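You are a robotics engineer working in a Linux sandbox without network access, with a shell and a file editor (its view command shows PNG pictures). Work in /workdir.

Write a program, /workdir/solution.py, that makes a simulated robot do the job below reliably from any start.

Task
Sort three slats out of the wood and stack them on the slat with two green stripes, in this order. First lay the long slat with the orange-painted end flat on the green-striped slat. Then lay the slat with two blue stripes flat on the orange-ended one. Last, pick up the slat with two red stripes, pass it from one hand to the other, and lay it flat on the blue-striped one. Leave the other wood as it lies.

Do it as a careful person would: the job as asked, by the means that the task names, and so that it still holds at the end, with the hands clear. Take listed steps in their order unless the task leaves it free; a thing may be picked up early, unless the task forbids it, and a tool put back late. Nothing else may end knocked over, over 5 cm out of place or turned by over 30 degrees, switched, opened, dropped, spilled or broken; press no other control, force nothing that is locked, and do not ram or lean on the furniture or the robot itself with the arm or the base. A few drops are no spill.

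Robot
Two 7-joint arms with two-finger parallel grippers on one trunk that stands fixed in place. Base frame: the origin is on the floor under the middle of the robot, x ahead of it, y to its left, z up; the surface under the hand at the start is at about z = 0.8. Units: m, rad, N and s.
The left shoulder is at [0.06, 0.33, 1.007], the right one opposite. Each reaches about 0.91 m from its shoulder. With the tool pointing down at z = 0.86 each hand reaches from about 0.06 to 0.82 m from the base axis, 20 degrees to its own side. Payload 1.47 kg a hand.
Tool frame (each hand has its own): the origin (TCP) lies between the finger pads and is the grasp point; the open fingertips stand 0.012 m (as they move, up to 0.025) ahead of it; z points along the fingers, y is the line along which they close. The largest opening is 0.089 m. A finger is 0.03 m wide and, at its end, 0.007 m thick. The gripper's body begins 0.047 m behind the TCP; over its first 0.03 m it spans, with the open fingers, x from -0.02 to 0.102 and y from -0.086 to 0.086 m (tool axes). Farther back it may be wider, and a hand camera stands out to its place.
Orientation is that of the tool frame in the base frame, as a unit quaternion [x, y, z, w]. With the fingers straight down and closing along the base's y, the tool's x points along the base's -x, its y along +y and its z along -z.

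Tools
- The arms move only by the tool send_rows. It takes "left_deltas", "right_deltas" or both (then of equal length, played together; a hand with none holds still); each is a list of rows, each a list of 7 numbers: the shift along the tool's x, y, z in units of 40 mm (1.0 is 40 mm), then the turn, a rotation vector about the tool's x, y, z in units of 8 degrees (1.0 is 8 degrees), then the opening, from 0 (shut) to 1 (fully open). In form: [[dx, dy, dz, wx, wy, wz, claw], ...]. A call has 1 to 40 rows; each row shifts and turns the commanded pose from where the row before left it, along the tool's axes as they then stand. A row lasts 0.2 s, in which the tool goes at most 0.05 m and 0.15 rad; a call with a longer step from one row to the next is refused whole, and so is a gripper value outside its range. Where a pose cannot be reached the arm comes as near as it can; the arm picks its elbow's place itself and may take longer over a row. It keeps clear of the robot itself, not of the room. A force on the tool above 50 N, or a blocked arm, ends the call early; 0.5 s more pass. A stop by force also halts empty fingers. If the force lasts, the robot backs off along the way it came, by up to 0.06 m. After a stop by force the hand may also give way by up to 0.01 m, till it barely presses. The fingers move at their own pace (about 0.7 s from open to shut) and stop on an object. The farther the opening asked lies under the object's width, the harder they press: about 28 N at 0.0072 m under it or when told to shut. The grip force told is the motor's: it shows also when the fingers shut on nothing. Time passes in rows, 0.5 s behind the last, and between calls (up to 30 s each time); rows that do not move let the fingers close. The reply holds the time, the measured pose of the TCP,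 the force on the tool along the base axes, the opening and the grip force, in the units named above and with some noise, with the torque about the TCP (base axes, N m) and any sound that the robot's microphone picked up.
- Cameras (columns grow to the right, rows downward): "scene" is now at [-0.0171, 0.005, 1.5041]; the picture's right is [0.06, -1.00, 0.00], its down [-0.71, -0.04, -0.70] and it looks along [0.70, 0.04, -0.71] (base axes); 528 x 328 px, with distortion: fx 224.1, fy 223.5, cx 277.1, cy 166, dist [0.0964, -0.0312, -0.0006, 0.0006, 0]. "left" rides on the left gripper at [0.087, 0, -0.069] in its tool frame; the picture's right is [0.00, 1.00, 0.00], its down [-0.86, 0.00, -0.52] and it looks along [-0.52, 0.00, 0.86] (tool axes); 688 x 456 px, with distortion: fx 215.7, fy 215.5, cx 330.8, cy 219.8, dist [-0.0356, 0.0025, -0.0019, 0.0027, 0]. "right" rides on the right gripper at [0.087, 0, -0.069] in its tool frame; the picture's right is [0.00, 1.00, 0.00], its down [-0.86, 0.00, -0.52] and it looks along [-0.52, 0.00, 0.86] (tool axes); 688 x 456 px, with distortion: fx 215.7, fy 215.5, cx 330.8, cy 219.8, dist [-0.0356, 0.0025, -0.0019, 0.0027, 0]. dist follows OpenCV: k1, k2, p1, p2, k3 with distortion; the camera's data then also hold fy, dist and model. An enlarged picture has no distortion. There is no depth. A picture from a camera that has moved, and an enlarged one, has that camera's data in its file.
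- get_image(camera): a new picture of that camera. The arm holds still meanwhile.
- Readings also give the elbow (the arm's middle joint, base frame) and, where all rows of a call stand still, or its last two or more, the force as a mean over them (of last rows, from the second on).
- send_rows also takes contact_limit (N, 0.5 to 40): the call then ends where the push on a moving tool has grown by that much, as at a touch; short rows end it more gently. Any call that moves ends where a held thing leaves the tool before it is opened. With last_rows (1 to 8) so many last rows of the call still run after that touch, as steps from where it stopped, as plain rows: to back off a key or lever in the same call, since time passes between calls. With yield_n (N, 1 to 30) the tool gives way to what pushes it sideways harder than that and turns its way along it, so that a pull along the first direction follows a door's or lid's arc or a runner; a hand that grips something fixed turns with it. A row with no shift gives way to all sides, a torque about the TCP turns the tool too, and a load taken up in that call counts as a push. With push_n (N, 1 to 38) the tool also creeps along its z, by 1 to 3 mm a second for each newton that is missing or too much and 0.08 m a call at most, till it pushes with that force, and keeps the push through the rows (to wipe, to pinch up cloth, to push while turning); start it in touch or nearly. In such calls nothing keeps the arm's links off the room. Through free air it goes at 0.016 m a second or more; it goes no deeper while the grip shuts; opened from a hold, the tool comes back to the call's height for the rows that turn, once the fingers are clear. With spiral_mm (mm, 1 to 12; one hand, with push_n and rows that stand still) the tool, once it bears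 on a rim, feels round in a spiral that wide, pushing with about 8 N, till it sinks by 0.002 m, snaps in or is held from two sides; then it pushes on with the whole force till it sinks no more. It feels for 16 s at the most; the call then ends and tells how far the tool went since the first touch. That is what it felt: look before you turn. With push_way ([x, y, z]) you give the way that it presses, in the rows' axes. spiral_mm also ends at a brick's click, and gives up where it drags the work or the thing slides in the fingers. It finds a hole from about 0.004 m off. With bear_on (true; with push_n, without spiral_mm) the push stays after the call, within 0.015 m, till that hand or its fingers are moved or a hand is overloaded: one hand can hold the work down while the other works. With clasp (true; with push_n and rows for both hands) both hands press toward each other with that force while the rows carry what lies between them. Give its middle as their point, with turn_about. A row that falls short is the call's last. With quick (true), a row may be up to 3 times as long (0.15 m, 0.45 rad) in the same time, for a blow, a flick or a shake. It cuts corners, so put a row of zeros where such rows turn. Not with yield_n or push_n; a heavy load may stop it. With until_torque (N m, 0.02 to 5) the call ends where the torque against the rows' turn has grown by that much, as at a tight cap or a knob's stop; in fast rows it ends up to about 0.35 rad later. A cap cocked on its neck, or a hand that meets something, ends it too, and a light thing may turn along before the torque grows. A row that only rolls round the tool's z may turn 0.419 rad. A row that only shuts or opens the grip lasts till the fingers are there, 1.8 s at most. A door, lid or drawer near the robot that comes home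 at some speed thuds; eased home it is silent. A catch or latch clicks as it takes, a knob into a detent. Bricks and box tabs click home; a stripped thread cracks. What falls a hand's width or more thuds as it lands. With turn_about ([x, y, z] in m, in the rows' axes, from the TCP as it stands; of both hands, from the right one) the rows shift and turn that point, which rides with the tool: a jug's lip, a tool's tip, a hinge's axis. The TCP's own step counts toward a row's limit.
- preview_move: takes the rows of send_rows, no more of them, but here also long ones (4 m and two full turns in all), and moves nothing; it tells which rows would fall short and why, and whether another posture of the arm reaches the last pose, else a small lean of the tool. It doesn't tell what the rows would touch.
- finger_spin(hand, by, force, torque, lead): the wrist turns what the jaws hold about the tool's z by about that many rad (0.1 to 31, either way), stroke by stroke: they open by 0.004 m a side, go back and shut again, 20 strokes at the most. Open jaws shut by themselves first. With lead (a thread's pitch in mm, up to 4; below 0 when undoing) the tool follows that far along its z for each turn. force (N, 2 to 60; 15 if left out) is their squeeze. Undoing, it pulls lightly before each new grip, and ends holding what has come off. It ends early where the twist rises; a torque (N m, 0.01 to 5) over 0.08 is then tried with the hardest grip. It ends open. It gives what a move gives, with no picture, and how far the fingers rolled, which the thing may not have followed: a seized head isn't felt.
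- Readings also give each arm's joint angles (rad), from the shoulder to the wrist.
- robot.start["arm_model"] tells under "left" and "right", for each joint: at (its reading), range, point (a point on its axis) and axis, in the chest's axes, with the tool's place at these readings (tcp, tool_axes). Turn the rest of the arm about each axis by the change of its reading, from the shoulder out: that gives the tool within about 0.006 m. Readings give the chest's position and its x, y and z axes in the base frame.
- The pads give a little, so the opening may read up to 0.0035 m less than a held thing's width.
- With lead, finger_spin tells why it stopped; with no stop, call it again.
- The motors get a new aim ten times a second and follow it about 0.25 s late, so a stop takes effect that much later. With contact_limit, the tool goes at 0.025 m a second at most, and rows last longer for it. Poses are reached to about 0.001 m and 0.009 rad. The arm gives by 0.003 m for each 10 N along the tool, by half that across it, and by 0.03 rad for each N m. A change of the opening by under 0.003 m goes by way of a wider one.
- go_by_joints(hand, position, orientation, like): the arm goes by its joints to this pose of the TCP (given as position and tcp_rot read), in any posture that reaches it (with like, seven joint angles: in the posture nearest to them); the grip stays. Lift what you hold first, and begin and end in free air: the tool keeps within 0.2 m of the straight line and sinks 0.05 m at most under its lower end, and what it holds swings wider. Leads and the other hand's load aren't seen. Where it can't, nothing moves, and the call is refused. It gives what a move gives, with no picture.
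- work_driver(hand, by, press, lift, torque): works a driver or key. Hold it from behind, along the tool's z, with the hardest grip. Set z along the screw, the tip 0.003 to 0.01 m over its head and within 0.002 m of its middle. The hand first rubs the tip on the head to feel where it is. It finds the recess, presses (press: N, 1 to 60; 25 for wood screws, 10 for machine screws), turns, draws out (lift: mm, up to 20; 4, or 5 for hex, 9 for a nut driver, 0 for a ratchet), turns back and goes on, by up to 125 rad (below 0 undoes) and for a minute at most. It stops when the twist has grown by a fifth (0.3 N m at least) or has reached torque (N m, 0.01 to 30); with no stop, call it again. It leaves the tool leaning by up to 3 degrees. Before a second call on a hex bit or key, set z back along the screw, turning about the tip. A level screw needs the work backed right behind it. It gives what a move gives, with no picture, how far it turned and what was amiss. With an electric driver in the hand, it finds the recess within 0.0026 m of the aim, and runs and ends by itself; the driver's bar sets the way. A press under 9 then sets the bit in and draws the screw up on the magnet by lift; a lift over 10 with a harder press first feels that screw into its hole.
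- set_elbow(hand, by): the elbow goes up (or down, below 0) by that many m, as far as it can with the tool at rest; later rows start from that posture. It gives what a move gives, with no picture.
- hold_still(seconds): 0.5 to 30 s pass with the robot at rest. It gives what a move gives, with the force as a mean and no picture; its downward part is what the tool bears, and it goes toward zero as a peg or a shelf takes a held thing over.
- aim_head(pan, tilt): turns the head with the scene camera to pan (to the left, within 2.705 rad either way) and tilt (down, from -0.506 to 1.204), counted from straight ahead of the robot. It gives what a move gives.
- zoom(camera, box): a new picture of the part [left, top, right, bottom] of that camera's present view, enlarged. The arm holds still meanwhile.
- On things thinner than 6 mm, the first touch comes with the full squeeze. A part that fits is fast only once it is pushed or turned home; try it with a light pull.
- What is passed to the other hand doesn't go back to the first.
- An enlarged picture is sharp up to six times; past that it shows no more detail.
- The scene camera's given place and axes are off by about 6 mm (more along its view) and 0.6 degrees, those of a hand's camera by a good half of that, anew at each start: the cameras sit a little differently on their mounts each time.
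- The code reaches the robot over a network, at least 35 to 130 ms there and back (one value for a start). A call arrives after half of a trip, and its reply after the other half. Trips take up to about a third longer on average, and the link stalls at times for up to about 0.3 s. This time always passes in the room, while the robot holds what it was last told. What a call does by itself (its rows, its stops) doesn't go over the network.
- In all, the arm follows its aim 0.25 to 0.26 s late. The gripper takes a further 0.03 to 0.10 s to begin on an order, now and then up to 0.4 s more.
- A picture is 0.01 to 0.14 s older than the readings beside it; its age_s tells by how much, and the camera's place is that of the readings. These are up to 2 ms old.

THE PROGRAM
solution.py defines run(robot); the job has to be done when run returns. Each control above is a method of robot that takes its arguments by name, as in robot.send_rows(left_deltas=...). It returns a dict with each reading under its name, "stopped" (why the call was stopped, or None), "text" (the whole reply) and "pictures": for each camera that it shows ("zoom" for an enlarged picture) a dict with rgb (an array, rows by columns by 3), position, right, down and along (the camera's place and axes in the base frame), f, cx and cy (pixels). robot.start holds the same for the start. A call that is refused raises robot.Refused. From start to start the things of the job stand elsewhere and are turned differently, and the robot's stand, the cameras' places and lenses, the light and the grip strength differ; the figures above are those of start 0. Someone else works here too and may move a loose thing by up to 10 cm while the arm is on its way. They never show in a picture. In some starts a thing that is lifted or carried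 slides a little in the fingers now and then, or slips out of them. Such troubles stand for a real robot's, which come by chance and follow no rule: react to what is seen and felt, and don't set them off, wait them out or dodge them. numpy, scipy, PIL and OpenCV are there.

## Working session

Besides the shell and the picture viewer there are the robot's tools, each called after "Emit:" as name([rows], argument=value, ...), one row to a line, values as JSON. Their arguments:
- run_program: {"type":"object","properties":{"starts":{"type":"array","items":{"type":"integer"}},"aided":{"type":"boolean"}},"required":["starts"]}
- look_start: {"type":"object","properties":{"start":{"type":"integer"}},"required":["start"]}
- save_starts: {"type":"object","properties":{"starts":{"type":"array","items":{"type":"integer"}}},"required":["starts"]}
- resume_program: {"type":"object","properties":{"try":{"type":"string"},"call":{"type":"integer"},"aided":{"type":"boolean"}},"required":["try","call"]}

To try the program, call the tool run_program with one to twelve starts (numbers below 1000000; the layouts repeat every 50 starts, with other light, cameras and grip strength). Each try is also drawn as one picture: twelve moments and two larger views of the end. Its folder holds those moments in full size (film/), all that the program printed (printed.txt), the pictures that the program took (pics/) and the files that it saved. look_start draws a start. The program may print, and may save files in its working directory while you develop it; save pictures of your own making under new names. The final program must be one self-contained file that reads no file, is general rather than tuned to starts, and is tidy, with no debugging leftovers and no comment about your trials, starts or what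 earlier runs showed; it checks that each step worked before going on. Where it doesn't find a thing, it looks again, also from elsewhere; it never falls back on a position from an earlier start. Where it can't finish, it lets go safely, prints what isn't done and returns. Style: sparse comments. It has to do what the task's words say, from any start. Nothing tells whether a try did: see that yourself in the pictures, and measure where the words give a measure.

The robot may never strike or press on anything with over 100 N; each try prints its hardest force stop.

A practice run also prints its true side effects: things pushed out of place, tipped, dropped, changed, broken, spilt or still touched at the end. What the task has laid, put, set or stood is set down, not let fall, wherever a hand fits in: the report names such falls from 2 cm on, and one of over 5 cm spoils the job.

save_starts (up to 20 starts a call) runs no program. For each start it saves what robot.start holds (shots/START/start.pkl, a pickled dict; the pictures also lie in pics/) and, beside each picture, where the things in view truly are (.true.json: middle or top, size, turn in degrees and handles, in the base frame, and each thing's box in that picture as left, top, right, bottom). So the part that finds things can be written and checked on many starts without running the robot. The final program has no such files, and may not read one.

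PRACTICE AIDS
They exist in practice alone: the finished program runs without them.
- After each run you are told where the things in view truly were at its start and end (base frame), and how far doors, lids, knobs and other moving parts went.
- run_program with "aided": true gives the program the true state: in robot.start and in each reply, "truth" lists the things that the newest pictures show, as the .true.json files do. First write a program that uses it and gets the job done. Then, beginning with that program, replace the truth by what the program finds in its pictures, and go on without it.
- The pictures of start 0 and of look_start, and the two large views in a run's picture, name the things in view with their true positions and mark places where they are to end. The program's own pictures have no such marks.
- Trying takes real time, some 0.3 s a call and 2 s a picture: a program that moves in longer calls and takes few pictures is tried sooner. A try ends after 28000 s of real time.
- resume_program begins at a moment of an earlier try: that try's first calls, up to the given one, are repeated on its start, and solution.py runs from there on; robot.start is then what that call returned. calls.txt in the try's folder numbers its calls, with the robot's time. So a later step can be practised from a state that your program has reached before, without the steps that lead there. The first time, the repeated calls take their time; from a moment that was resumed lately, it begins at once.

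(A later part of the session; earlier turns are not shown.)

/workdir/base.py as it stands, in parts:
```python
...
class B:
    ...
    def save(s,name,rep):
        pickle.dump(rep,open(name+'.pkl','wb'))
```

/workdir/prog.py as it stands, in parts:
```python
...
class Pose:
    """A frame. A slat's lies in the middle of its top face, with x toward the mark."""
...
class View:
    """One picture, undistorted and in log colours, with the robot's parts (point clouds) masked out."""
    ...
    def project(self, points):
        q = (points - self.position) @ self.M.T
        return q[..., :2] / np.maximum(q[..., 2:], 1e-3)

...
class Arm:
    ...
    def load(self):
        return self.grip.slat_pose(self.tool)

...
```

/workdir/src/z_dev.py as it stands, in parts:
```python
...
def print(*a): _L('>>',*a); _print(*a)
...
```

```bash
cd /workdir && sed -n 290,543p src/d_job.py; cat src/z_dev.py; cat build.sh ed.py s2.sh lg.sh
```

```text
        """The waiting place, with the giver's camera pointing away from the taker."""
        place = self.waiting_place(grip.slat)
        return place.local(turn=UP * np.pi) if grip.tool(place).R[1, 0] * self.giver.sign < 0 else place

    def choose_grip(self, arm, slat, aside):
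        options = []
        for flip, extra, lean in product((0.0, np.pi), span(0.04, 0.01), span(0.2, 0.1)):
            depth = GRIP_DEPTH - 0.015 * abs(np.sin(lean)) - 0.007 * abs(self.where[slat].R[2, 1])
            outset = GIVING_OUTSET + (extra + aside) / 2 if self.to_be_passed(slat) else extra + aside
            grip = Grip(slat, flip, outset, lean, depth)
            tool = grip.tool(self.where[slat])
            if arm.reaches(tool, LIFT):
                cost = 15 * abs(extra) + 3 * abs(lean) + arm.effort(tool)
                if self.to_be_passed(slat):
                    cost += arm.effort(grip.tool(self.passing_place(grip)), tool)
                else:
                    cost += self.oriented(arm, grip, self.goal(slat), tool)[0]
                options.append((cost, grip))
        return cheapest(options) if options else None

    @staticmethod
    def taking_grip(given):
        """Back to back with the giver and leaning away from it, so that it comes near the slat's middle."""
        closing = given.lean + TAKING_LEAN
        gap = HAND_GAP + max(0.15 * closing, 0.25 * closing)
        return Grip(given.slat, np.pi - given.flip, gap - given.outset, TAKING_LEAN, TAKING_DEPTH)

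    def plan_slide(self, arm, slat, view, urgent, least_gain):
        """The shortest slide over free table that leaves room for the fingers and brings the slat in reach."""
        pose = level(self.where[slat].p, self.where[slat].yaw)
        cell, nu, nv = 0.002, int(slat.length / 0.004) + 90, 130
        rims, unseen = view.clutter(slat, pose, cell, nu, nv)

        def area(image, length, width):
            return box_mean(image, length / cell, width / cell) * length * width * 1e4

        swept = (area(rims, slat.length + 0.004, slat.width + 0.004) + 0.003 * area(unseen, slat.length, slat.width)
                 + 0.03 * area(rims, slat.length + 0.04, slat.width + 0.02))
        for member in self.stack:
            corners = (member.corners(self.where[member]) - pose.p) @ pose.R[:, :2] / cell + [nu, nv]
            cv2.fillConvexPoly(rims, corners.round().astype(np.int32), 1.0)
        crowded = (area(rims, 0.07, OPEN + 0.035) + 0.2 * area(rims, 0.07, OPEN + 0.06)) * (8 if urgent else 2)
        grip = Grip(slat, 0.0, 0.0, 0.0, GRIP_DEPTH)
        nearest = min(pose.p[0], self.where[GREEN].p[0])
        options = []
        for heading in np.radians(np.arange(0, 360, 10)):
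            way, rubbed = np.array([np.cos(heading), np.sin(heading), 0.0]), 0.0
            for distance in np.arange(0, 0.141, 0.01):
                spot = nv + round(way[1] * distance / cell), nu + round(way[0] * distance / cell)
                shift = pose.R @ way * distance
                rubbed += swept[spot] if distance else 0.0
                if pose.p[0] + shift[0] >= nearest:
                    beyond = max(0.0, arm.stretch(grip.tool(pose.shifted(shift + UP * LIFT))) - arm.REACH)
                    cost = rubbed + crowded[spot] + 300 * beyond + 15 * distance
                    options.append((cost + (least_gain if distance else 0.0), shift))
        return cheapest(options)

    # ------------------------------------------------------------ handling

    def lay(self, slat):
        arm = self.arm_for(slat)
        self.pick(arm, slat)
        if self.to_be_passed(slat):
            self.carry(arm, self.passing_place(arm.grip))
        else:
            turned = self.oriented(arm, arm.grip, self.goal(slat))[1]
            self.carry(arm, Pose(self.waiting_place(slat).p, turned.R))
        self.check_base(BELOW[slat])
        if self.to_be_passed(slat):
            self.hand_over(slat)
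            arm = self.taker
        self.gauge(arm)
        cost, goal = self.oriented(arm, arm.grip, self.goal(slat))
        if cost >= 10:
            raise Setback(f"the stack is out of the {arm.side} hand's reach with this grip")
        self.carry(arm, goal.shifted(UP * arm.grip.clearance))
        self.gauge(arm)
        self.placed[slat] = self.set_down(arm, goal)

    def pick(self, arm, slat):
        blocked, slides, outcome = 0, 0, None
        for _ in range(9):
            view = self.inspect(arm, slat)
            pose = self.where[slat]
            grip = self.choose_grip(arm, slat, aside=(0.0, 0.0, -0.04, 0.04)[blocked % 4])
            on_stack = (np.abs(offsets(self.stack_frame(), pose)[0][:2]) < [0.25, 0.035]).all()
            on_table = pose.p[2] < TABLE + 1.6 * THICK
            urgent = outcome == "blocked" or abs(pose.R[2, 1]) > 0.4
            if slides < 4 and not on_stack and (on_table or urgent or grip is None):
                shift = self.plan_slide(arm, slat, view, urgent, least_gain=1.0 + slides)
                if shift.any():
                    slides, outcome = slides + 1, None
                    self.slide(arm, slat, shift)
                    continue
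            if grip is None:
                break
            outcome = self.grasp(arm, grip)
            blocked += outcome == "blocked"
            if outcome == "held" and self.lift(arm):
                return
        raise Setback(f"the {slat.name} could not be picked up")

    def slide(self, arm, slat, shift):
        """Drags the slat with both open fingertips on its top face."""
        pose = self.where[slat]
        options = []
        for side, lean, along in product((-1, 1), np.arange(0.25, 0.65, 0.05), span(0.1, 0.025)):
            tips = Pose(pose.local(x=along, z=0.015 * np.sin(lean)).p, tool_axes(pose.yaw + side * np.pi / 2))
            tool = tips.local(turn=(0, lean, 0)).local(z=-tip_ahead(OPEN))
            if arm.reaches(tool, 0.04) and arm.reaches(tool.shifted(shift), 0.03):
                options.append((lean + 10 * abs(along) + arm.effort(tool), tool))
        if not options:
            raise Setback(f"the {slat.name} is out of the {arm.side} hand's reach")
        tool = cheapest(options)
        arm.travel(tool.shifted(UP * 0.06))
        margin = 0.016 + 0.025 * np.sin(pose.tilt)
        fit = arm.look().track(slat, pose, 0.015, 0.012, turn=0.03, rise=0.007)
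        if fit.sides < 0.4 or not (fit.marked or fit.ends) or np.linalg.norm(fit.pose.p - pose.p) > margin:
            return
        if arm.settle(tool.shifted(UP * margin)) or arm.feel(tool.shifted(-UP * margin)):
            press = dict(push_n=8, push_way=(arm.tool.R.T @ -UP).tolist())
            arm.send([[0, 0, 0, 0, 0, 0, arm.claw]] * 4, **press)
            arm.move(arm.tool.shifted(shift + 0.006 * unit(shift)), step=0.008, **press)
            self.where[slat] = pose.shifted(shift)
        arm.move(arm.pulled_in(arm.tool.shifted(UP * 0.05)), step=0.02)

    def grasp(self, arm, grip):
        slat = grip.slat

        def above(height):
            return grip.tool(self.where[slat].local(z=height))

        arm.travel(above(0.075))
        if not self.confirm(arm, slat):
            return "moved"
        # The shut fingertips feel for the top face, since the grip is only as deep as the slat is thick.
        touch = GRIP_DEPTH + tip_ahead(0.0) - tip_ahead(slat.width)
        arm.claw = 0.0
        touched = arm.settle(above(touch + 0.011)) or arm.feel(above(touch - 0.011))
        pose = self.where[slat]
        if touched:
            self.where[slat] = pose.local(z=(arm.tool.p - above(touch).p) @ pose.R[:, 2])
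        arm.move(above(touch + 0.01), step=0.01)
        arm.set_claw(1.0)
        if not (touched and self.confirm(arm, slat, keep_height=True)):
            return "moved"
        if not arm.settle(above(touch + 0.002)):
            arm.feel(above(0.0), limit=4.0, step=0.004)
        short = (arm.tool.p - above(0.0).p) @ pose.R[:, 2]
        if short < 0.004:
            if abs(short) > 0.0012:
                arm.feel(above(0.0), limit=4.0)
            arm.set_claw(0.0)
            if arm.pinches(slat):
                arm.grip = grip.measured(arm.tool, self.where[slat])
                self.origin.setdefault(slat, self.where[slat])
                self.align_camera(arm)
                return "held"
            arm.set_claw(1.0)
        arm.move(arm.pulled_in(above(0.05)), step=0.02)
        return "blocked"

    def lift(self, arm):
        """Lifts the slat clear; lays it back and gives False if it has slid too far in the fingers."""
        grip, lying = arm.grip, arm.load
        height = LIFT + abs(lying.R[2, :2]) @ [grip.slat.length, grip.slat.width] / 2
        arm.move(arm.pulled_in(arm.tool.shifted(UP * height)), step=0.012)
        self.gauge(arm)
        if self.regrips < 4 and (arm.grip.depth < grip.depth - 0.004 or abs(arm.grip.lean - grip.lean) > 0.1):
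            print(f"The {grip.slat.name} slid in the fingers; taking a new grip.")
            self.regrips += 1
            self.set_down(arm, lying)
            return False
        return True

    def carry(self, arm, pose):
        """Brings the held slat to this pose, as low as the stack and the wood round its old place allow."""
        load, slat, frame = arm.load, arm.grip.slat, self.stack_frame()
        height = max(pose.p[2], load.p[2], self.origin[slat].p[2] + LIFT - 0.02)
        ends = [stop.local(x=side * slat.length / 2) for stop in (load, pose) for side in (-1, 1)]
        if max(offsets(frame, end)[0][1] for end in ends) > -0.08:
            height = max(height, frame.p[2] + THICK + arm.grip.clearance)
        way = [at_height(load, height), at_height(pose, min(height, pose.p[2] + 0.02)), pose]
        if np.linalg.norm(pose.p - load.p) > 0.35 and load.p[2] > TABLE + 2 * THICK + LIFT:
            # Off the heap it is first drawn out lengthwise, so that its far end does not sweep over other wood.
            way.insert(1, way[0].local(x=0.12 * np.sign((arm.shoulder - load.p) @ load.R[:, 0])))
        arm.move(*[arm.pulled_in(arm.grip.tool(stop)) for stop in way], step=0.035)

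    def hand_over(self, slat):
        giver, taker = self.giver, self.taker
        for attempt in range(3):
            taker.travel(self.taking_grip(giver.grip).tool(giver.load).local(x=0.03).shifted(UP * 0.085))
            self.gauge(giver)
            grip = self.taking_grip(giver.grip)
            grip = replace(grip, outset=grip.outset + 0.012 * attempt)
            if not taker.settle(grip.tool(giver.load.local(z=0.045))):
                taker.feel(grip.tool(giver.load), limit=3.0, step=0.005)
            if np.linalg.norm(taker.tool.p - grip.tool(giver.load).p) < 0.007:
                taker.set_claw(0.0)
                if taker.pinches(slat):
                    taker.grip = grip.measured(taker.tool, giver.load)
                    self.gauge(taker)
                    if taker.grip.depth > 0.01:
                        break
                taker.release()
            taker.move(taker.pulled_in(taker.tool.local(x=0.02).shifted(UP * 0.06)), step=0.015)
            self.gauge(giver)
        else:
            taker.park()
            raise Setback("the other hand got no hold of the slat")
        giver.release()
        self.passed = True
        print(f"The {slat.name} has passed from the {giver.side} hand to the {taker.side}.")
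        giver.move(giver.tool.local(z=-0.035), giver.pulled_in(giver.tool.local(x=0.06, z=-0.08)), step=0.02)
        giver.park()

    def set_down(self, arm, pose, leeway=0.012):
        """Lowers the slat till it bears, lets go and backs off; gives the pose in which it was let go."""
        grip = arm.grip
        above, below = (grip.tool(pose.shifted(UP * height)) for height in (leeway, -leeway - 0.003))
        if not (arm.settle(above) or arm.feel(below, limit=5.0)):
            raise Setback(f"nothing bears the {grip.slat.name}")
        self.where[grip.slat] = arm.load
        arm.release()
        arm.move(arm.tool.local(z=-0.03), arm.pulled_in(arm.tool.shifted(UP * 0.07)), step=0.02)
        return self.where[grip.slat]

    def put_down_loads(self):
        """Lays a slat that is still in a hand back where it came from, or else beside the stack."""
        if all(arm.grip for arm in self.rig.arms):
            self.taker.release()
        for arm in self.rig.arms:
            if arm.grip:
                self.clear_for(arm)
                slat = arm.grip.slat
                beside = at_height(self.waiting_place(slat), TABLE + THICK)
                for place in [self.origin[slat]] + [beside.local(x=arm.sign * x) for x in np.arange(0, 0.3, 0.02)]:
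                    cost, spot = self.oriented(arm, arm.grip, place)
                    if cost < 10:
                        break
                self.carry(arm, spot.shifted(UP * LIFT))
                self.set_down(arm, spot, leeway=0.025)


def run(robot):
    job = Job(robot)
    try:
        job.do()
    except Failure as failure:
        print(f"Giving up: {failure}.")
    job.finish()
    for slat in ORDER[1:]:
        if slat not in job.stack:
            print(f"Not done: the {slat.name} is not on the {BELOW[slat].name}.")


# ---- development logging
import pickle as _pk, time as _time
_log=open('log.txt','w')
def _L(*a): _log.write(' '.join(str(x) for x in a)+'\n'); _log.flush()
_print=print
def print(*a): _L('>>',*a); _print(*a)
def _ps(P): return '%s yaw %.1f pitch %.1f roll %.1f'%(np.round(P.p,4),np.degrees(P.yaw),np.degrees(np.arcsin(P.R[2,0])),np.degrees(np.arcsin(P.R[2,1])))
_T={}; _n=[0]
_call=Rig.call
def _c(self,control,**k):
    _n[0]+=1
    r=_call(self,control,**k)
    h='left' if 'left_deltas' in k else 'right'
    if control=='send_rows':
        st=(r['stopped'] or '').replace('the force on the tool changed by as much as was asked','touch')[:70]
        _L('  #%d'%_n[0],h,r['time_s'],len(k[h+'_deltas']),r[h+'_position'],'F',r[h+'_ft_force'],'op',r[h+'_opening'],'q',np.round(r[h+'_joint angles'],1).tolist(),st,[ (a,r[a]) for a in r if 'sound' in a or 'heard' in a] or '')
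    elif control=='set_elbow':
        a=getattr(self,k['hand']); _L('  #%d'%_n[0],control,r['time_s'],r[a.side+'_position'],'q',np.round(r[a.side+'_joint angles'],1).tolist(),'swivel %.2f'%a.swivel(),r['stopped'] or '')
    else: _L('  #%d'%_n[0],control,k.get('camera',''))
    for t in r.get('truth') or []:
        for s in ORDER:
            if t['name'].replace('marked','striped')==s.name:
                key=(t['centre'],t['yaw'],t['tilt'])
                o=_T.get(s)
                if o is None or np.abs(np.subtract(o[0],key[0])).max()>.0005 or abs(o[1]-key[1])>1 or abs(o[2]-key[2])>1: _L('      T',s.name[:6],*key,t['foot_top_z']); _T[s]=key
    return r
Rig.call=_c
def _wrap(cls,name,show):
    f=getattr(cls,name); static=isinstance(cls.__dict__[name],staticmethod)
    def g(*a,**k):
        r=f(*a,**k); _L(name,show(a,r)); return r
    setattr(cls,name,staticmethod(g) if static else g)
def _gs(g): return None if g is None else 'flip %.0f outset %.4f lean %.3f depth %.4f'%(g.flip,g.outset,g.lean,g.depth)
_wrap(View,"best",lambda a,f:'%s n%d %s sides %.2f ends %d mark %.2f sc %.2f'%(a[1].name[:6],len(a[2]),_ps(f.pose),f.sides,f.ends,f.mark,f.score))
def _err(arm):
    s=arm.grip.slat
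    if s not in _T: return ''
    c,y,t=_T[s]; return 'dz %.1f tilt %.1f/%s'%((arm.load.local(z=-THICK/2).p[2]-c[2])*1000,np.degrees(arm.load.tilt),t)+' N%.0f'%arm.read('grip_force')
_wrap(Job,'gauge',lambda a,r:(True,_gs(a[0].grip),_err(a[0])))
_wrap(Job,'choose_grip',lambda a,r:_gs(r))
_wrap(Job,'plan_slide',lambda a,r:np.round(r,3))
_wrap(Job,'grasp',lambda a,r:(r,_gs(a[1].grip)))
_wrap(Job,'confirm',lambda a,r:r)
_wrap(Job,'check_base',lambda a,r:_ps(a[0].where[a[1]]))
_wrap(Job,'verify',lambda a,r:_ps(a[0].where[a[1]]))
_wrap(Job,'align_camera',lambda a,r:(a[0].camera_fix.p.round(4),Rotation.from_matrix(a[0].camera_fix.R).as_rotvec().round(4)))
_wrap(Job,'align_scene',lambda a,r:a[0].rig.scene_fix.p.round(4))
_wrap(Job,'set_down',lambda a,r:_ps(r))
cat src/a_head.py src/b_vision.py src/c_robot.py src/d_job.py > prog.py
if [ "$1" = dev ]; then cat prog.py src/z_dev.py $2 > solution.py; else cp prog.py solution.py; fi
python3 -c "import prog"
def sub(path, old, new, count=1):
    s=open(path).read()
    assert s.count(old)>=1, (path, old)
    if count==1: assert s.count(old)==1, (path, old, s.count(old))
    open(path,'w').write(s.replace(old,new))
def between(path, start, end, new):
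    s=open(path).read(); i=s.index(start); j=s.index(end,i)
    open(path,'w').write(s[:i]+new+s[j:])
A,B,C,D,Z='src/a_head.py','src/b_vision.py','src/c_robot.py','src/d_job.py','src/z_dev.py'
python3 summ.py $1 | sed -e 's/Trying again: //g; s/#[0-9]* stopped in row [0-9]* ([a-z]* hand): the held thing left the tool[^,]*,//g; s/-striped slat//g; s/-ended slat//g; s/confirm False/cF/g; s/ slipped out of the \([lr]\)[a-z]* hand./ FELL \1/g; s/grasp (.blocked., /blk/g; s/TEST DROP/TD/g' | cut -c1-${2:-900}
#!/bin/sh
# lg.sh RUN FROM TO : condensed log between call numbers
awk -v a=$2 -v b=$3 '/^  #/{n=substr($1,2)+0} n>=a&&n<=b' runs/$1/log.txt | sed -e 's/; the commanded pose.*//' -e 's/stopped in row/row/' -e 's/np.True_/T/;s/np.False_/F/' | grep -v 'get_image\|zoom scene' | cut -c1-170
```

```bash
cd /workdir && cp -r src src_v4 && ls runs | tail -14 && ./lg.sh 017_start51 1 75
```

```text
016_start22
016_start23
017_start20
017_start21
017_start24
017_start25
017_start26
017_start27
017_start28
017_start29
017_start50
017_start51
017_start52
017_start53
  #1 right 8.2 37 [0.2986, -0.5999, 1.0758] F [0.0, -1.0, 0.2] op 0.0887 q [-0.6, -0.4, -0.2, 2.1, -0.1, 1.4, 0.9]  
      T orange [0.707, 0.393, 0.853] 25.0 2 [0.845, 0.862]
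      T green- [0.417, -0.121, 0.807] -91.0 0 [0.8, 0.815]
      T blue-s [0.714, -0.382, 0.807] -67.0 0 [0.8, 0.815]
      T red-st [0.772, -0.341, 0.807] -67.0 0 [0.8, 0.815]
  #2 left 11.3 13 [0.2996, 0.6002, 1.0765] F [0.2, 0.6, 0.1] op 0.0889 q [-0.3, -0.4, -0.4, 2.1, -0.2, 1.4, 1.0]  
  #3 aim_head 
best green- n138 [ 0.4152 -0.1349  0.806 ] yaw 88.2 pitch -0.0 roll -0.1 sides 1.00 ends 2 mark 1.00 sc 2.13
best green- n652 [0.5882 0.2417 0.8161] yaw -91.2 pitch 0.4 roll 0.1 sides 0.67 ends 1 mark 0.09 sc 1.27
best orange n209 [0.7221 0.3826 0.8329] yaw -156.2 pitch 1.3 roll -0.1 sides 1.00 ends 1 mark 0.95 sc 1.65
best blue-s n218 [ 0.6757 -0.3764  0.8365] yaw -66.6 pitch -1.5 roll 1.0 sides 1.00 ends 2 mark 0.99 sc 2.02
best red-st n253 [ 0.7589 -0.3507  0.8093] yaw -68.1 pitch 0.7 roll -0.9 sides 1.00 ends 2 mark 0.93 sc 1.95
  #6 right 22.7 14 [0.3931, -0.1332, 0.9934] F [0.3, -0.6, 0.4] op 0.0887 q [0.1, -0.3, 0.4, 2.3, 0.1, 1.2, 0.4]  
best green- n99 [ 0.4194 -0.1213  0.8033] yaw 88.9 pitch -0.0 roll 0.0 sides 1.00 ends 2 mark 1.00 sc 2.13
best green- n405 [ 0.4194 -0.1201  0.8031] yaw 89.0 pitch -0.6 roll 1.2 sides 1.00 ends 2 mark 1.00 sc 2.07
best green- n513 [ 0.4194 -0.1201  0.8031] yaw 89.0 pitch -0.6 roll 1.2 sides 1.00 ends 2 mark 1.00 sc 2.07
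best green- n9 [ 0.4152 -0.1349  0.8061] yaw 88.2 pitch 0.0 roll -0.0 sides 1.00 ends 2 mark 1.00 sc 2.13
align_scene [0.0041 0.0136 0.0089]
verify [ 0.4194 -0.1213  0.815 ] yaw 88.9 pitch 0.0 roll 0.0
  #9 right 31.8 14 [0.2975, -0.6008, 1.079] F [0.6, 0.6, 0.4] op 0.0887 q [-0.6, -0.4, -0.2, 2.1, -0.1, 1.4, 0.9]  
  #10 left 35.1 13 [0.6973, 0.3767, 1.0841] F [0.2, -0.3, 1.2] op 0.0889 q [-0.0, 0.6, -0.1, 1.0, 0.0, 1.5, 1.9]  
best orange n117 [0.7097 0.3868 0.8574] yaw -155.2 pitch 0.0 roll 0.0 sides 0.84 ends 2 mark 0.00 sc 1.59
best orange n441 [0.7134 0.3885 0.8572] yaw -155.5 pitch 0.9 roll 1.3 sides 0.84 ends 2 mark 0.00 sc 1.60
best orange n399 [0.7105 0.3871 0.8562] yaw -155.3 pitch 0.3 roll 5.3 sides 0.89 ends 2 mark 0.00 sc 1.58
choose_grip flip 0 outset 0.0000 lean 0.000 depth 0.0135
  #12 left 46.1 13 [0.7107, 0.3865, 0.9395] F [-0.8, -0.2, -1.1] op 0.0889 q [-0.2, 0.7, 0.1, 1.1, -0.1, 1.3, 0.4]  
best orange n25 [0.7029 0.3894 0.8564] yaw -155.3 pitch 0.0 roll -0.0 sides 0.95 ends 0 mark 0.00 sc 1.05
confirm True
  #14 left 49.7 10 [0.7072, 0.3926, 0.8923] F [0.6, -0.9, -0.2] op 0.0 q [-0.2, 0.7, 0.1, 1.3, -0.1, 1.2, 0.4]  
  #15 left 51.5 12 [0.7074, 0.3921, 0.8851] F [-0.1, 0.1, 0.1] op 0.0 q [-0.2, 0.7, 0.1, 1.3, -0.1, 1.2, 0.4] row 6 (left hand): touch
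  #16 left 52.5 2 [0.7076, 0.3917, 0.895] F [0.3, -0.5, -0.3] op 0.0 q [-0.2, 0.7, 0.1, 1.3, -0.1, 1.2, 0.4]  
  #17 left 53.9 1 [0.7077, 0.3916, 0.895] F [-0.1, -0.7, -0.6] op 0.0887 q [-0.2, 0.7, 0.1, 1.3, -0.1, 1.2, 0.4]  
best orange n25 [0.7024 0.3889 0.856 ] yaw -155.3 pitch 0.0 roll -0.0 sides 0.95 ends 0 mark 0.00 sc 0.96
confirm True
  #19 left 55.7 2 [0.7077, 0.3903, 0.8868] F [-0.1, 0.3, -0.1] op 0.0887 q [-0.2, 0.7, 0.1, 1.3, -0.1, 1.2, 0.4]  
  #20 left 57.3 5 [0.7078, 0.3924, 0.8691] F [0.6, 0.0, 0.4] op 0.0887 q [-0.2, 0.7, 0.1, 1.3, -0.1, 1.1, 0.4]  
  #21 left 58.9 1 [0.7078, 0.392, 0.8694] F [0.2, -0.9, 0.1] op 0.0558 q [-0.2, 0.7, 0.1, 1.3, -0.1, 1.1, 0.4]  
      T orange [0.708, 0.392, 0.853] 24.0 2 [0.845, 0.862]
best orange n21 [0.6992 0.386  0.8562] yaw -155.4 pitch 0.0 roll 0.2 sides 1.00 ends 0 mark 0.00 sc 0.87
align_camera (array([ 0.    , -0.0018, -0.0047]), array([ 0.    ,  0.    , -0.0013]))
grasp ('held', 'flip 0 outset 0.0005 lean 0.001 depth 0.0132')
  #23 left 61.4 4 [0.7075, 0.3916, 0.9094] F [0.8, -0.1, -3.0] op 0.0558 q [-0.2, 0.7, 0.1, 1.2, -0.1, 1.2, 0.4]  
      T orange [0.707, 0.392, 0.893] 24.0 2 [0.884, 0.902]
best orange n104 [0.7065 0.391  0.8996] yaw -155.3 pitch -0.7 roll 0.4 sides 0.55 ends 0 mark 0.00 sc 0.65
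best orange n104 [0.7064 0.3896 0.9046] yaw -156.7 pitch -4.5 roll 0.2 sides 1.00 ends 0 mark 0.00 sc 0.79
gauge (True, 'flip 0 outset 0.0005 lean -0.079 depth 0.0170', 'dz 4.1 tilt 4.6/2 N28')
  #25 left 67.1 18 [0.5409, -0.0008, 0.9036] F [-0.1, 0.2, -2.2] op 0.0558 q [0.4, 0.4, 0.2, 1.7, -0.0, 1.0, 2.1]  
      T orange [0.541, -0.002, 0.887] 88.0 5 [0.858, 0.917]
best green- n3 [ 0.4193 -0.1213  0.815 ] yaw 88.2 pitch 0.0 roll -0.0 sides 1.00 ends 2 mark 1.00 sc 2.19
check_base [ 0.4194 -0.1213  0.815 ] yaw 88.9 pitch 0.0 roll 0.0
best orange n130 [ 0.5408 -0.0021  0.8949] yaw -91.4 pitch 4.2 roll -0.1 sides 0.91 ends 0 mark 0.00 sc 0.80
gauge (True, 'flip 0 outset 0.0005 lean -0.006 depth 0.0130', 'dz 0.4 tilt 4.2/5 N28')
  #28 left 70.3 7 [0.419, -0.1204, 0.8651] F [-0.7, -0.7, -2.6] op 0.0558 q [0.7, 0.5, 0.3, 1.7, -0.2, 1.0, 2.5]  
      T orange [0.419, -0.121, 0.849] 88.0 2 [0.84, 0.858]
      T orange [0.419, -0.12, 0.849] 88.0 2 [0.84, 0.857]
best orange n104 [ 0.4189 -0.1217  0.8571] yaw -91.3 pitch 0.2 roll -0.2 sides 1.00 ends 0 mark 0.00 sc 0.87
gauge (True, 'flip 0 outset 0.0005 lean 0.003 depth 0.0138', 'dz 0.6 tilt 0.2/2 N28')
  #30 left 72.5 4 [0.4197, -0.1204, 0.8483] F [-0.2, -0.5, -2.1] op 0.0558 q [0.7, 0.5, 0.3, 1.8, -0.2, 0.9, 2.6]  
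      T orange [0.42, -0.121, 0.832] 89.0 2 [0.823, 0.841]
  #31 left 74.5 13 [0.4204, -0.1209, 0.8399] F [-0.6, -0.5, -1.7] op 0.0558 q [0.7, 0.5, 0.3, 1.8, -0.2, 0.9, 2.6] row 7 (left hand): touch
      T orange [0.42, -0.121, 0.823] 89.0 2 [0.815, 0.832]
  #32 left 75.7 1 [0.4205, -0.1211, 0.84] F [0.3, 0.5, 0.3] op 0.0887 q [0.7, 0.5, 0.3, 1.7, -0.2, 0.9, 2.6]  
      T orange [0.42, -0.121, 0.822] 89.0 0 [0.815, 0.83]
  #33 left 77.2 5 [0.4198, -0.1214, 0.909] F [0.8, -0.5, -0.1] op 0.0887 q [0.7, 0.4, 0.3, 1.7, -0.1, 1.1, 2.5]  
set_down [ 0.4204 -0.1214  0.8319] yaw -91.0 pitch 0.2 roll 0.2
  #34 left 80.8 15 [0.4183, -0.1195, 1.0808] F [-0.4, -0.6, -0.8] op 0.0887 q [0.6, 0.4, 0.5, 1.2, -0.2, 1.5, 1.0]  
best orange n117 [ 0.4123 -0.1176  0.8321] yaw -90.9 pitch -0.0 roll 0.0 sides 1.00 ends 2 mark 0.00 sc 1.67
best orange n441 [ 0.4123 -0.1181  0.8324] yaw -90.9 pitch -0.1 roll 0.4 sides 1.00 ends 2 mark 0.00 sc 1.67
best orange n399 [ 0.4123 -0.1181  0.8324] yaw -90.9 pitch -0.1 roll 0.4 sides 1.00 ends 2 mark 0.00 sc 1.67
best orange n3 [ 0.4122 -0.1176  0.8319] yaw -90.9 pitch -0.0 roll 0.0 sides 1.00 ends 2 mark 0.00 sc 1.67
>> The orange-ended slat lies on the green-striped slat.
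best orange n15 [ 0.4217 -0.1215  0.8309] yaw -91.9 pitch 0.0 roll 0.0 sides 1.00 ends 2 mark 0.00 sc 1.72
align_scene [-0.0053  0.0175  0.0079]
verify [ 0.4123 -0.1176  0.83  ] yaw -90.9 pitch 0.0 roll 0.0
  #37 left 92.0 20 [0.3, 0.6002, 1.0779] F [0.4, 0.3, 0.2] op 0.0887 q [-0.3, -0.4, -0.4, 2.1, -0.2, 1.4, 1.0]  
  #38 right 95.2 13 [0.6961, -0.3672, 1.0183] F [-0.2, 0.4, -0.3] op 0.0887 q [-0.2, 0.6, 0.2, 1.0, -0.1, 1.5, 2.7]  
best blue-s n77 [ 0.7124 -0.3833  0.8026] yaw -66.7 pitch -0.0 roll 0.0 sides 1.00 ends 2 mark 1.00 sc 2.07
best blue-s n315 [ 0.7128 -0.3844  0.8026] yaw -66.5 pitch -0.6 roll 0.2 sides 1.00 ends 2 mark 1.00 sc 2.03
best blue-s n399 [ 0.7128 -0.3844  0.8026] yaw -66.5 pitch -0.6 roll 0.2 sides 1.00 ends 2 mark 1.00 sc 2.03
choose_grip flip 3 outset 0.0000 lean 0.000 depth 0.0135
plan_slide [-0.05  -0.003  0.   ]
  #40 right 101.5 5 [0.7056, -0.3594, 0.8791] F [0.5, -0.5, 0.5] op 0.0887 q [-0.0, 1.0, 0.1, 0.7, -0.2, 1.6, 2.8]  
best blue-s n15 [ 0.7095 -0.3834  0.8029] yaw -67.0 pitch 0.1 roll 0.3 sides 1.00 ends 2 mark 1.00 sc 1.85
  #42 right 105.0 10 [0.7056, -0.3594, 0.8349] F [-0.1, -0.2, 0.0] op 0.0887 q [-0.1, 1.0, 0.1, 0.8, -0.2, 1.5, 2.8]  
  #43 right 106.4 17 [0.7058, -0.3579, 0.8303] F [0.6, 0.4, -0.6] op 0.0887 q [-0.1, 1.0, 0.2, 0.8, -0.2, 1.5, 2.8] row 4 (right hand): touch
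      T blue-s [0.715, -0.382, 0.807] -67.0 0 [0.8, 0.815]
  #44 right 107.7 4 [0.7067, -0.3584, 0.8304] F [-1.2, -0.7, 8.0] op 0.0893 q [-0.1, 1.0, 0.2, 0.9, -0.2, 1.5, 2.8]  
      T blue-s [0.716, -0.382, 0.807] -67.0 0 [0.8, 0.815]
  #45 right 109.9 8 [0.6537, -0.3619, 0.8299] F [3.5, 0.0, 8.4] op 0.0893 q [-0.1, 0.7, 0.2, 1.4, -0.2, 1.3, 2.8]  
      T blue-s [0.665, -0.386, 0.807] -66.0 0 [0.8, 0.815]
  #46 right 111.0 3 [0.6501, -0.362, 0.873] F [0.5, 0.3, 0.1] op 0.0887 q [-0.1, 0.7, 0.2, 1.3, -0.2, 1.4, 2.8]  
  #47 right 112.8 6 [0.6844, -0.3776, 0.9863] F [0.5, -0.3, -0.1] op 0.0887 q [-0.2, 0.6, 0.2, 1.2, -0.1, 1.4, 2.7]  
best blue-s n77 [ 0.6624 -0.3876  0.8016] yaw -66.0 pitch -0.0 roll -0.0 sides 0.92 ends 2 mark 1.00 sc 1.95
best blue-s n405 [ 0.6636 -0.3901  0.8017] yaw -65.7 pitch -1.3 roll -0.3 sides 0.92 ends 2 mark 1.00 sc 1.85
best blue-s n513 [ 0.6636 -0.3902  0.8017] yaw -65.7 pitch -1.3 roll -0.3 sides 0.92 ends 2 mark 1.00 sc 1.85
choose_grip flip 3 outset 0.0000 lean 0.000 depth 0.0135
plan_slide [ 0. -0.  0.]
  #49 right 121.3 15 [0.6629, -0.3867, 0.8847] F [-0.2, 0.1, 1.7] op 0.0887 q [-0.4, 0.6, 0.4, 1.6, -0.3, 1.1, 1.2]  
best blue-s n15 [ 0.6645 -0.3865  0.8011] yaw -66.2 pitch -0.0 roll -0.1 sides 1.00 ends 1 mark 0.23 sc 1.65
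confirm True
  #51 right 124.8 10 [0.664, -0.3864, 0.8392] F [0.5, -1.1, 0.0] op 0.0 q [-0.4, 0.6, 0.4, 1.6, -0.3, 1.0, 1.2] row 10 (right hand): touch
  #52 right 125.8 2 [0.6648, -0.3866, 0.8491] F [0.2, -0.6, 0.6] op 0.0 q [-0.4, 0.6, 0.4, 1.6, -0.3, 1.0, 1.2]  
  #53 right 127.1 1 [0.6648, -0.3866, 0.849] F [-0.5, 0.5, 0.1] op 0.0885 q [-0.4, 0.6, 0.4, 1.6, -0.3, 1.0, 1.2]  
best blue-s n15 [ 0.6676 -0.3919  0.8014] yaw -66.2 pitch -0.0 roll 0.1 sides 0.89 ends 0 mark 0.11 sc 1.04
confirm True
  #55 right 128.9 2 [0.6645, -0.3865, 0.8406] F [0.0, 0.5, -0.4] op 0.0885 q [-0.4, 0.6, 0.4, 1.6, -0.3, 1.0, 1.2]  
  #56 right 130.4 5 [0.6652, -0.386, 0.8236] F [0.7, 0.9, 0.1] op 0.0885 q [-0.4, 0.7, 0.4, 1.6, -0.3, 0.9, 1.2]  
  #57 right 132.1 1 [0.6652, -0.3862, 0.8239] F [-0.4, 0.7, -0.5] op 0.0567 q [-0.4, 0.7, 0.4, 1.6, -0.3, 0.9, 1.2]  
      T blue-s [0.665, -0.386, 0.808] -66.0 0 [0.8, 0.815]
best blue-s n21 [ 0.6647 -0.3829  0.8017] yaw -66.2 pitch 0.0 roll 0.2 sides 0.71 ends 0 mark 0.00 sc 0.47
align_camera (array([0., 0., 0.]), array([0., 0., 0.]))
grasp ('held', 'flip 3 outset -0.0001 lean 0.001 depth 0.0125')
  #59 right 134.6 4 [0.6655, -0.3862, 0.8635] F [0.2, -0.1, -2.4] op 0.0567 q [-0.4, 0.6, 0.4, 1.6, -0.3, 1.0, 1.2]  
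      T blue-s [0.665, -0.386, 0.847] -66.0 0 [0.839, 0.855]
best blue-s n104 [ 0.6777 -0.4139  0.8376] yaw -66.4 pitch 6.3 roll 0.2 sides 0.31 ends 1 mark 0.00 sc 0.64
best blue-s n104 [ 0.6662 -0.3861  0.8412] yaw -66.2 pitch -0.2 roll 0.2 sides 0.65 ends 0 mark 0.00 sc 0.74
gauge (True, 'flip 3 outset -0.0001 lean 0.003 depth -0.0008', 'dz -13.3 tilt 0.2/0 N27')
>> The blue-striped slat slid in the fingers; taking a new grip.
  #61 right 138.7 3 [0.6643, -0.3863, 0.8493] F [-0.4, -0.1, -1.6] op 0.0567 q [-0.4, 0.6, 0.4, 1.6, -0.3, 1.0, 1.2]  
      T blue-s [0.664, -0.386, 0.833] -66.0 0 [0.825, 0.841]
  #62 right 142.0 14 [0.6666, -0.3864, 0.8239] F [0.2, 0.7, -0.3] op 0.0567 q [-0.4, 0.7, 0.4, 1.6, -0.3, 0.9, 1.2]  
      T blue-s [0.667, -0.386, 0.808] -66.0 0 [0.8, 0.815]
>> Trying again: nothing bears the blue-striped slat.
  #63 right 143.4 4 [0.6654, -0.3859, 0.8764] F [0.0, -0.4, -1.1] op 0.0567 q [-0.4, 0.6, 0.4, 1.6, -0.3, 1.0, 1.2]  
      T blue-s [0.665, -0.386, 0.86] -66.0 1 [0.851, 0.869]
  #64 right 144.5 3 [0.6644, -0.3855, 0.8622] F [-0.7, 0.3, -2.2] op 0.0567 q [-0.4, 0.6, 0.4, 1.6, -0.3, 1.0, 1.2]  
      T blue-s [0.664, -0.385, 0.846] -66.0 0 [0.838, 0.854]
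  #65 right 149.5 27 [0.6644, -0.3865, 0.824] F [-0.5, -1.3, -0.2] op 0.0567 q [-0.4, 0.7, 0.4, 1.6, -0.3, 0.9, 1.2] row 22 (right hand): touch
      T blue-s [0.664, -0.386, 0.807] -66.0 0 [0.8, 0.815]
  #66 right 150.7 1 [0.6644, -0.3865, 0.824] F [0.3, 0.0, 0.3] op 0.0888 q [-0.4, 0.7, 0.4, 1.6, -0.3, 0.9, 1.2]  
  #67 right 152.2 5 [0.664, -0.3859, 0.8942] F [-0.6, 0.2, 0.0] op 0.0888 q [-0.4, 0.6, 0.4, 1.5, -0.2, 1.1, 1.2]  
set_down [ 0.6645 -0.3867  0.8017] yaw -65.9 pitch -0.0 roll -0.0
  #68 right 155.7 14 [0.2987, -0.5986, 1.0767] F [-0.2, -0.1, -0.5] op 0.0888 q [-0.9, -0.4, 0.0, 2.1, 0.0, 1.4, 0.8]  
best blue-s n423 [ 0.6564 -0.3877  0.81  ] yaw -66.6 pitch -0.1 roll -0.4 sides 1.00 ends 2 mark 1.00 sc 2.11
  #70 right 160.9 13 [0.6796, -0.3793, 0.9931] F [0.1, -0.6, -0.4] op 0.0888 q [-0.4, 0.6, 0.5, 1.2, -0.2, 1.4, 2.8]  
best blue-s n77 [ 0.6621 -0.3875  0.8015] yaw -65.7 pitch -0.0 roll -0.0 sides 1.00 ends 2 mark 1.00 sc 1.97
best blue-s n405 [ 0.6627 -0.3888  0.8015] yaw -65.5 pitch -0.7 roll -0.4 sides 1.00 ends 2 mark 1.00 sc 1.92
best blue-s n513 [ 0.6627 -0.3888  0.8015] yaw -65.5 pitch -0.7 roll -0.4 sides 1.00 ends 2 mark 1.00 sc 1.92
choose_grip flip 3 outset 0.0000 lean 0.000 depth 0.0135
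plan_slide [ 0. -0.  0.]
  #72 right 170.1 15 [0.6605, -0.3874, 0.8855] F [0.6, -0.6, 0.0] op 0.0888 q [-0.6, 0.6, 0.7, 1.6, -0.4, 1.1, 1.3]  
  #73 set_elbow 171.3 [0.661, -0.3879, 0.886] q [-0.3, 0.5, 0.3, 1.6, -0.2, 1.1, 1.1] swivel 0.14 
best blue-s n15 [ 0.6649 -0.3861  0.8015] yaw -65.8 pitch -0.0 roll -0.1 sides 1.00 ends 1 mark 0.25 sc 1.66
confirm True
  #75 right 174.6 10 [0.6654, -0.3854, 0.8393] F [0.0, 0.0, 2.7] op 0.0002 q [-0.3, 0.6, 0.2, 1.6, -0.2, 1.0, 1.2]  
```

```bash
cd /workdir && ls shots | head -50 | tr '\n' ' '; ls shots/1 shots/1/pics; cat shots/1/pics/*left.json; python3 - <<'E'
from PIL import Image
import glob
ims=[]
for s in [0,1,2,3,4,5]:
    for side in ('left','right'):
        f=glob.glob(f'shots/{s}/pics/*{side}.png')
        if f: ims.append(Image.open(f[0]).crop((170,180,520,456)))
W,H=ims[0].size
m=Image.new('RGB',(W*4,H*3))
for i,im in enumerate(ims[:12]): m.paste(im,((i%4)*W,(i//4)*H))
m.save('m.png')
E
```

```text
0 1 10 11 12 13 14 15 16 17 18 19 2 20 21 22 23 24 25 26 27 28 29 3 4 5 6 7 8 9 shots/1:
pics
start.pkl

shots/1/pics:
000_left.json
000_left.png
000_left.true.json
000_right.json
000_right.png
000_right.true.json
000_scene.json
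000_scene.png
000_scene.true.json
{"position": [0.235, 0.6342, 1.1315], "right": [0.001, 1.0, 0.001], "down": [0.8554, -0.0013, 0.518], "along": [0.518, 0.0003, -0.8554], "f": 215.7, "cx": 330.8, "cy": 219.8, "fy": 215.5, "dist": [-0.0356, 0.0025, -0.0019, 0.0027, 0], "model": "radial", "age_s": 0.107}
```

View /workdir/m.png

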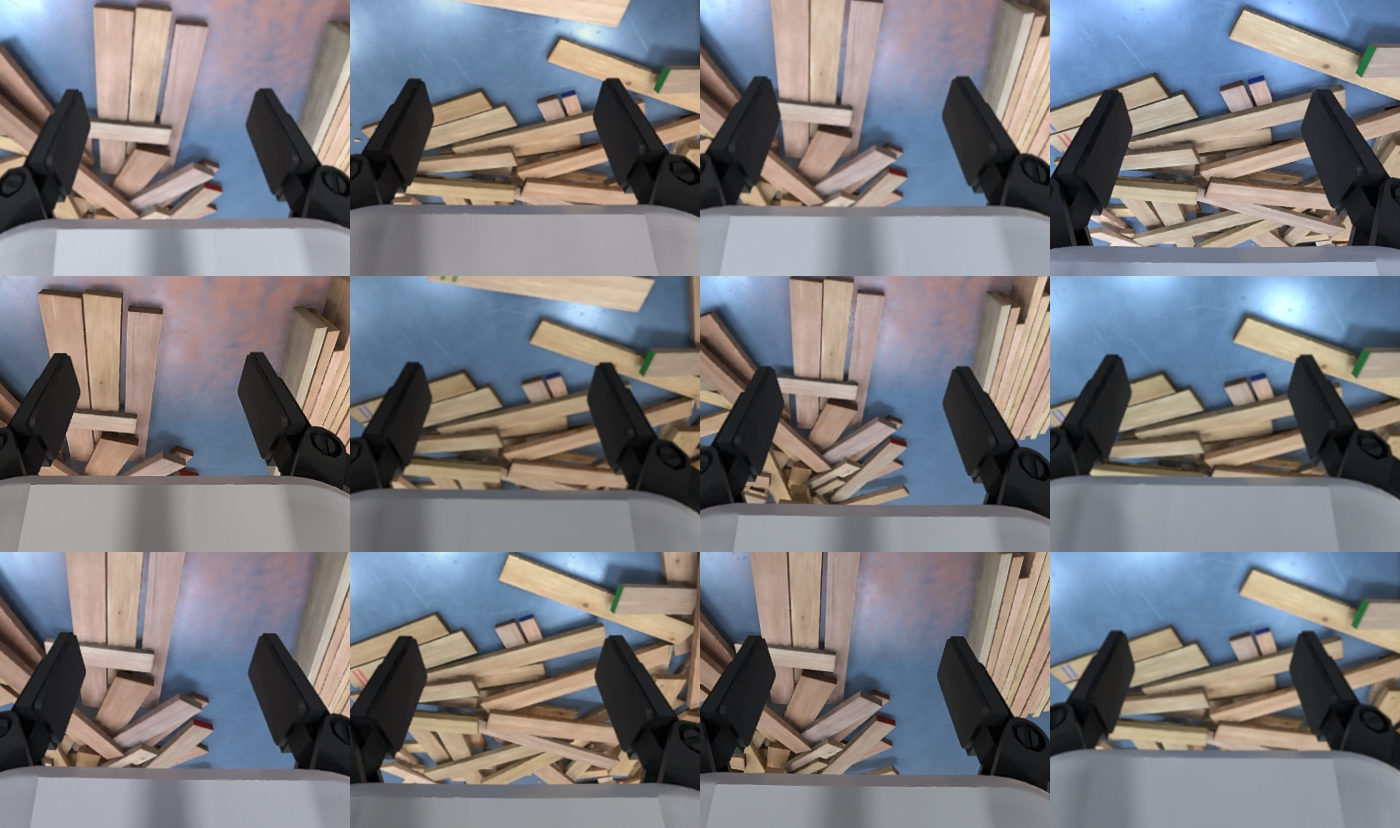

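```bash
cd /workdir && cat > t_fing.py <<'E'
import pickle,numpy as np,cv2
from prog import *
ims=[]
for s,side in [(1,'left'),(2,'left'),(4,'right'),(3,'left')]:
    st=pickle.load(open(f'shots/{s}/start.pkl','rb'))
    tool=Pose(np.array(st[side+'_position']),Rotation.from_quat(st[side+'_tcp_rot']).as_matrix())
    v=View(st['pictures'][side])
    print(s,side,(tool.R.T@(v.position-tool.p)).round(4),st[side+'_opening'])
    im=(np.clip((v.log-np.log(12))/(np.log(150)-np.log(12)),0,1)*255).astype(np.uint8)
    k=4; x0,y0=200,265
    im=cv2.resize(im[y0:y0+150,x0:x0+340],None,fx=k,fy=k,interpolation=cv2.INTER_CUBIC)
    for sg in(-1,1):
        for y in (0.0445,0.0515):
            P=np.array([[.015,sg*y,-.025],[.015,sg*y,.012],[-.015,sg*y,.012],[-.015,sg*y,-.025]])
            px=(v.project(tool.p+P@tool.R.T)-[x0,y0]+.5)*k
            cv2.polylines(im,[px.astype(np.int32)],True,(255,0,0),1)
    ims.append(im)
cv2.imwrite('m.png',np.vstack(ims[:2])[...,::-1])
E
python3 t_fing.py
```

```text
1 left [ 0.0861  0.0005 -0.0685] 0.0887
2 left [ 0.0865 -0.0004 -0.0687] 0.0891
4 right [ 0.0863 -0.0002 -0.068 ] 0.0888
3 left [ 0.0871  0.0008 -0.0686] 0.089
```

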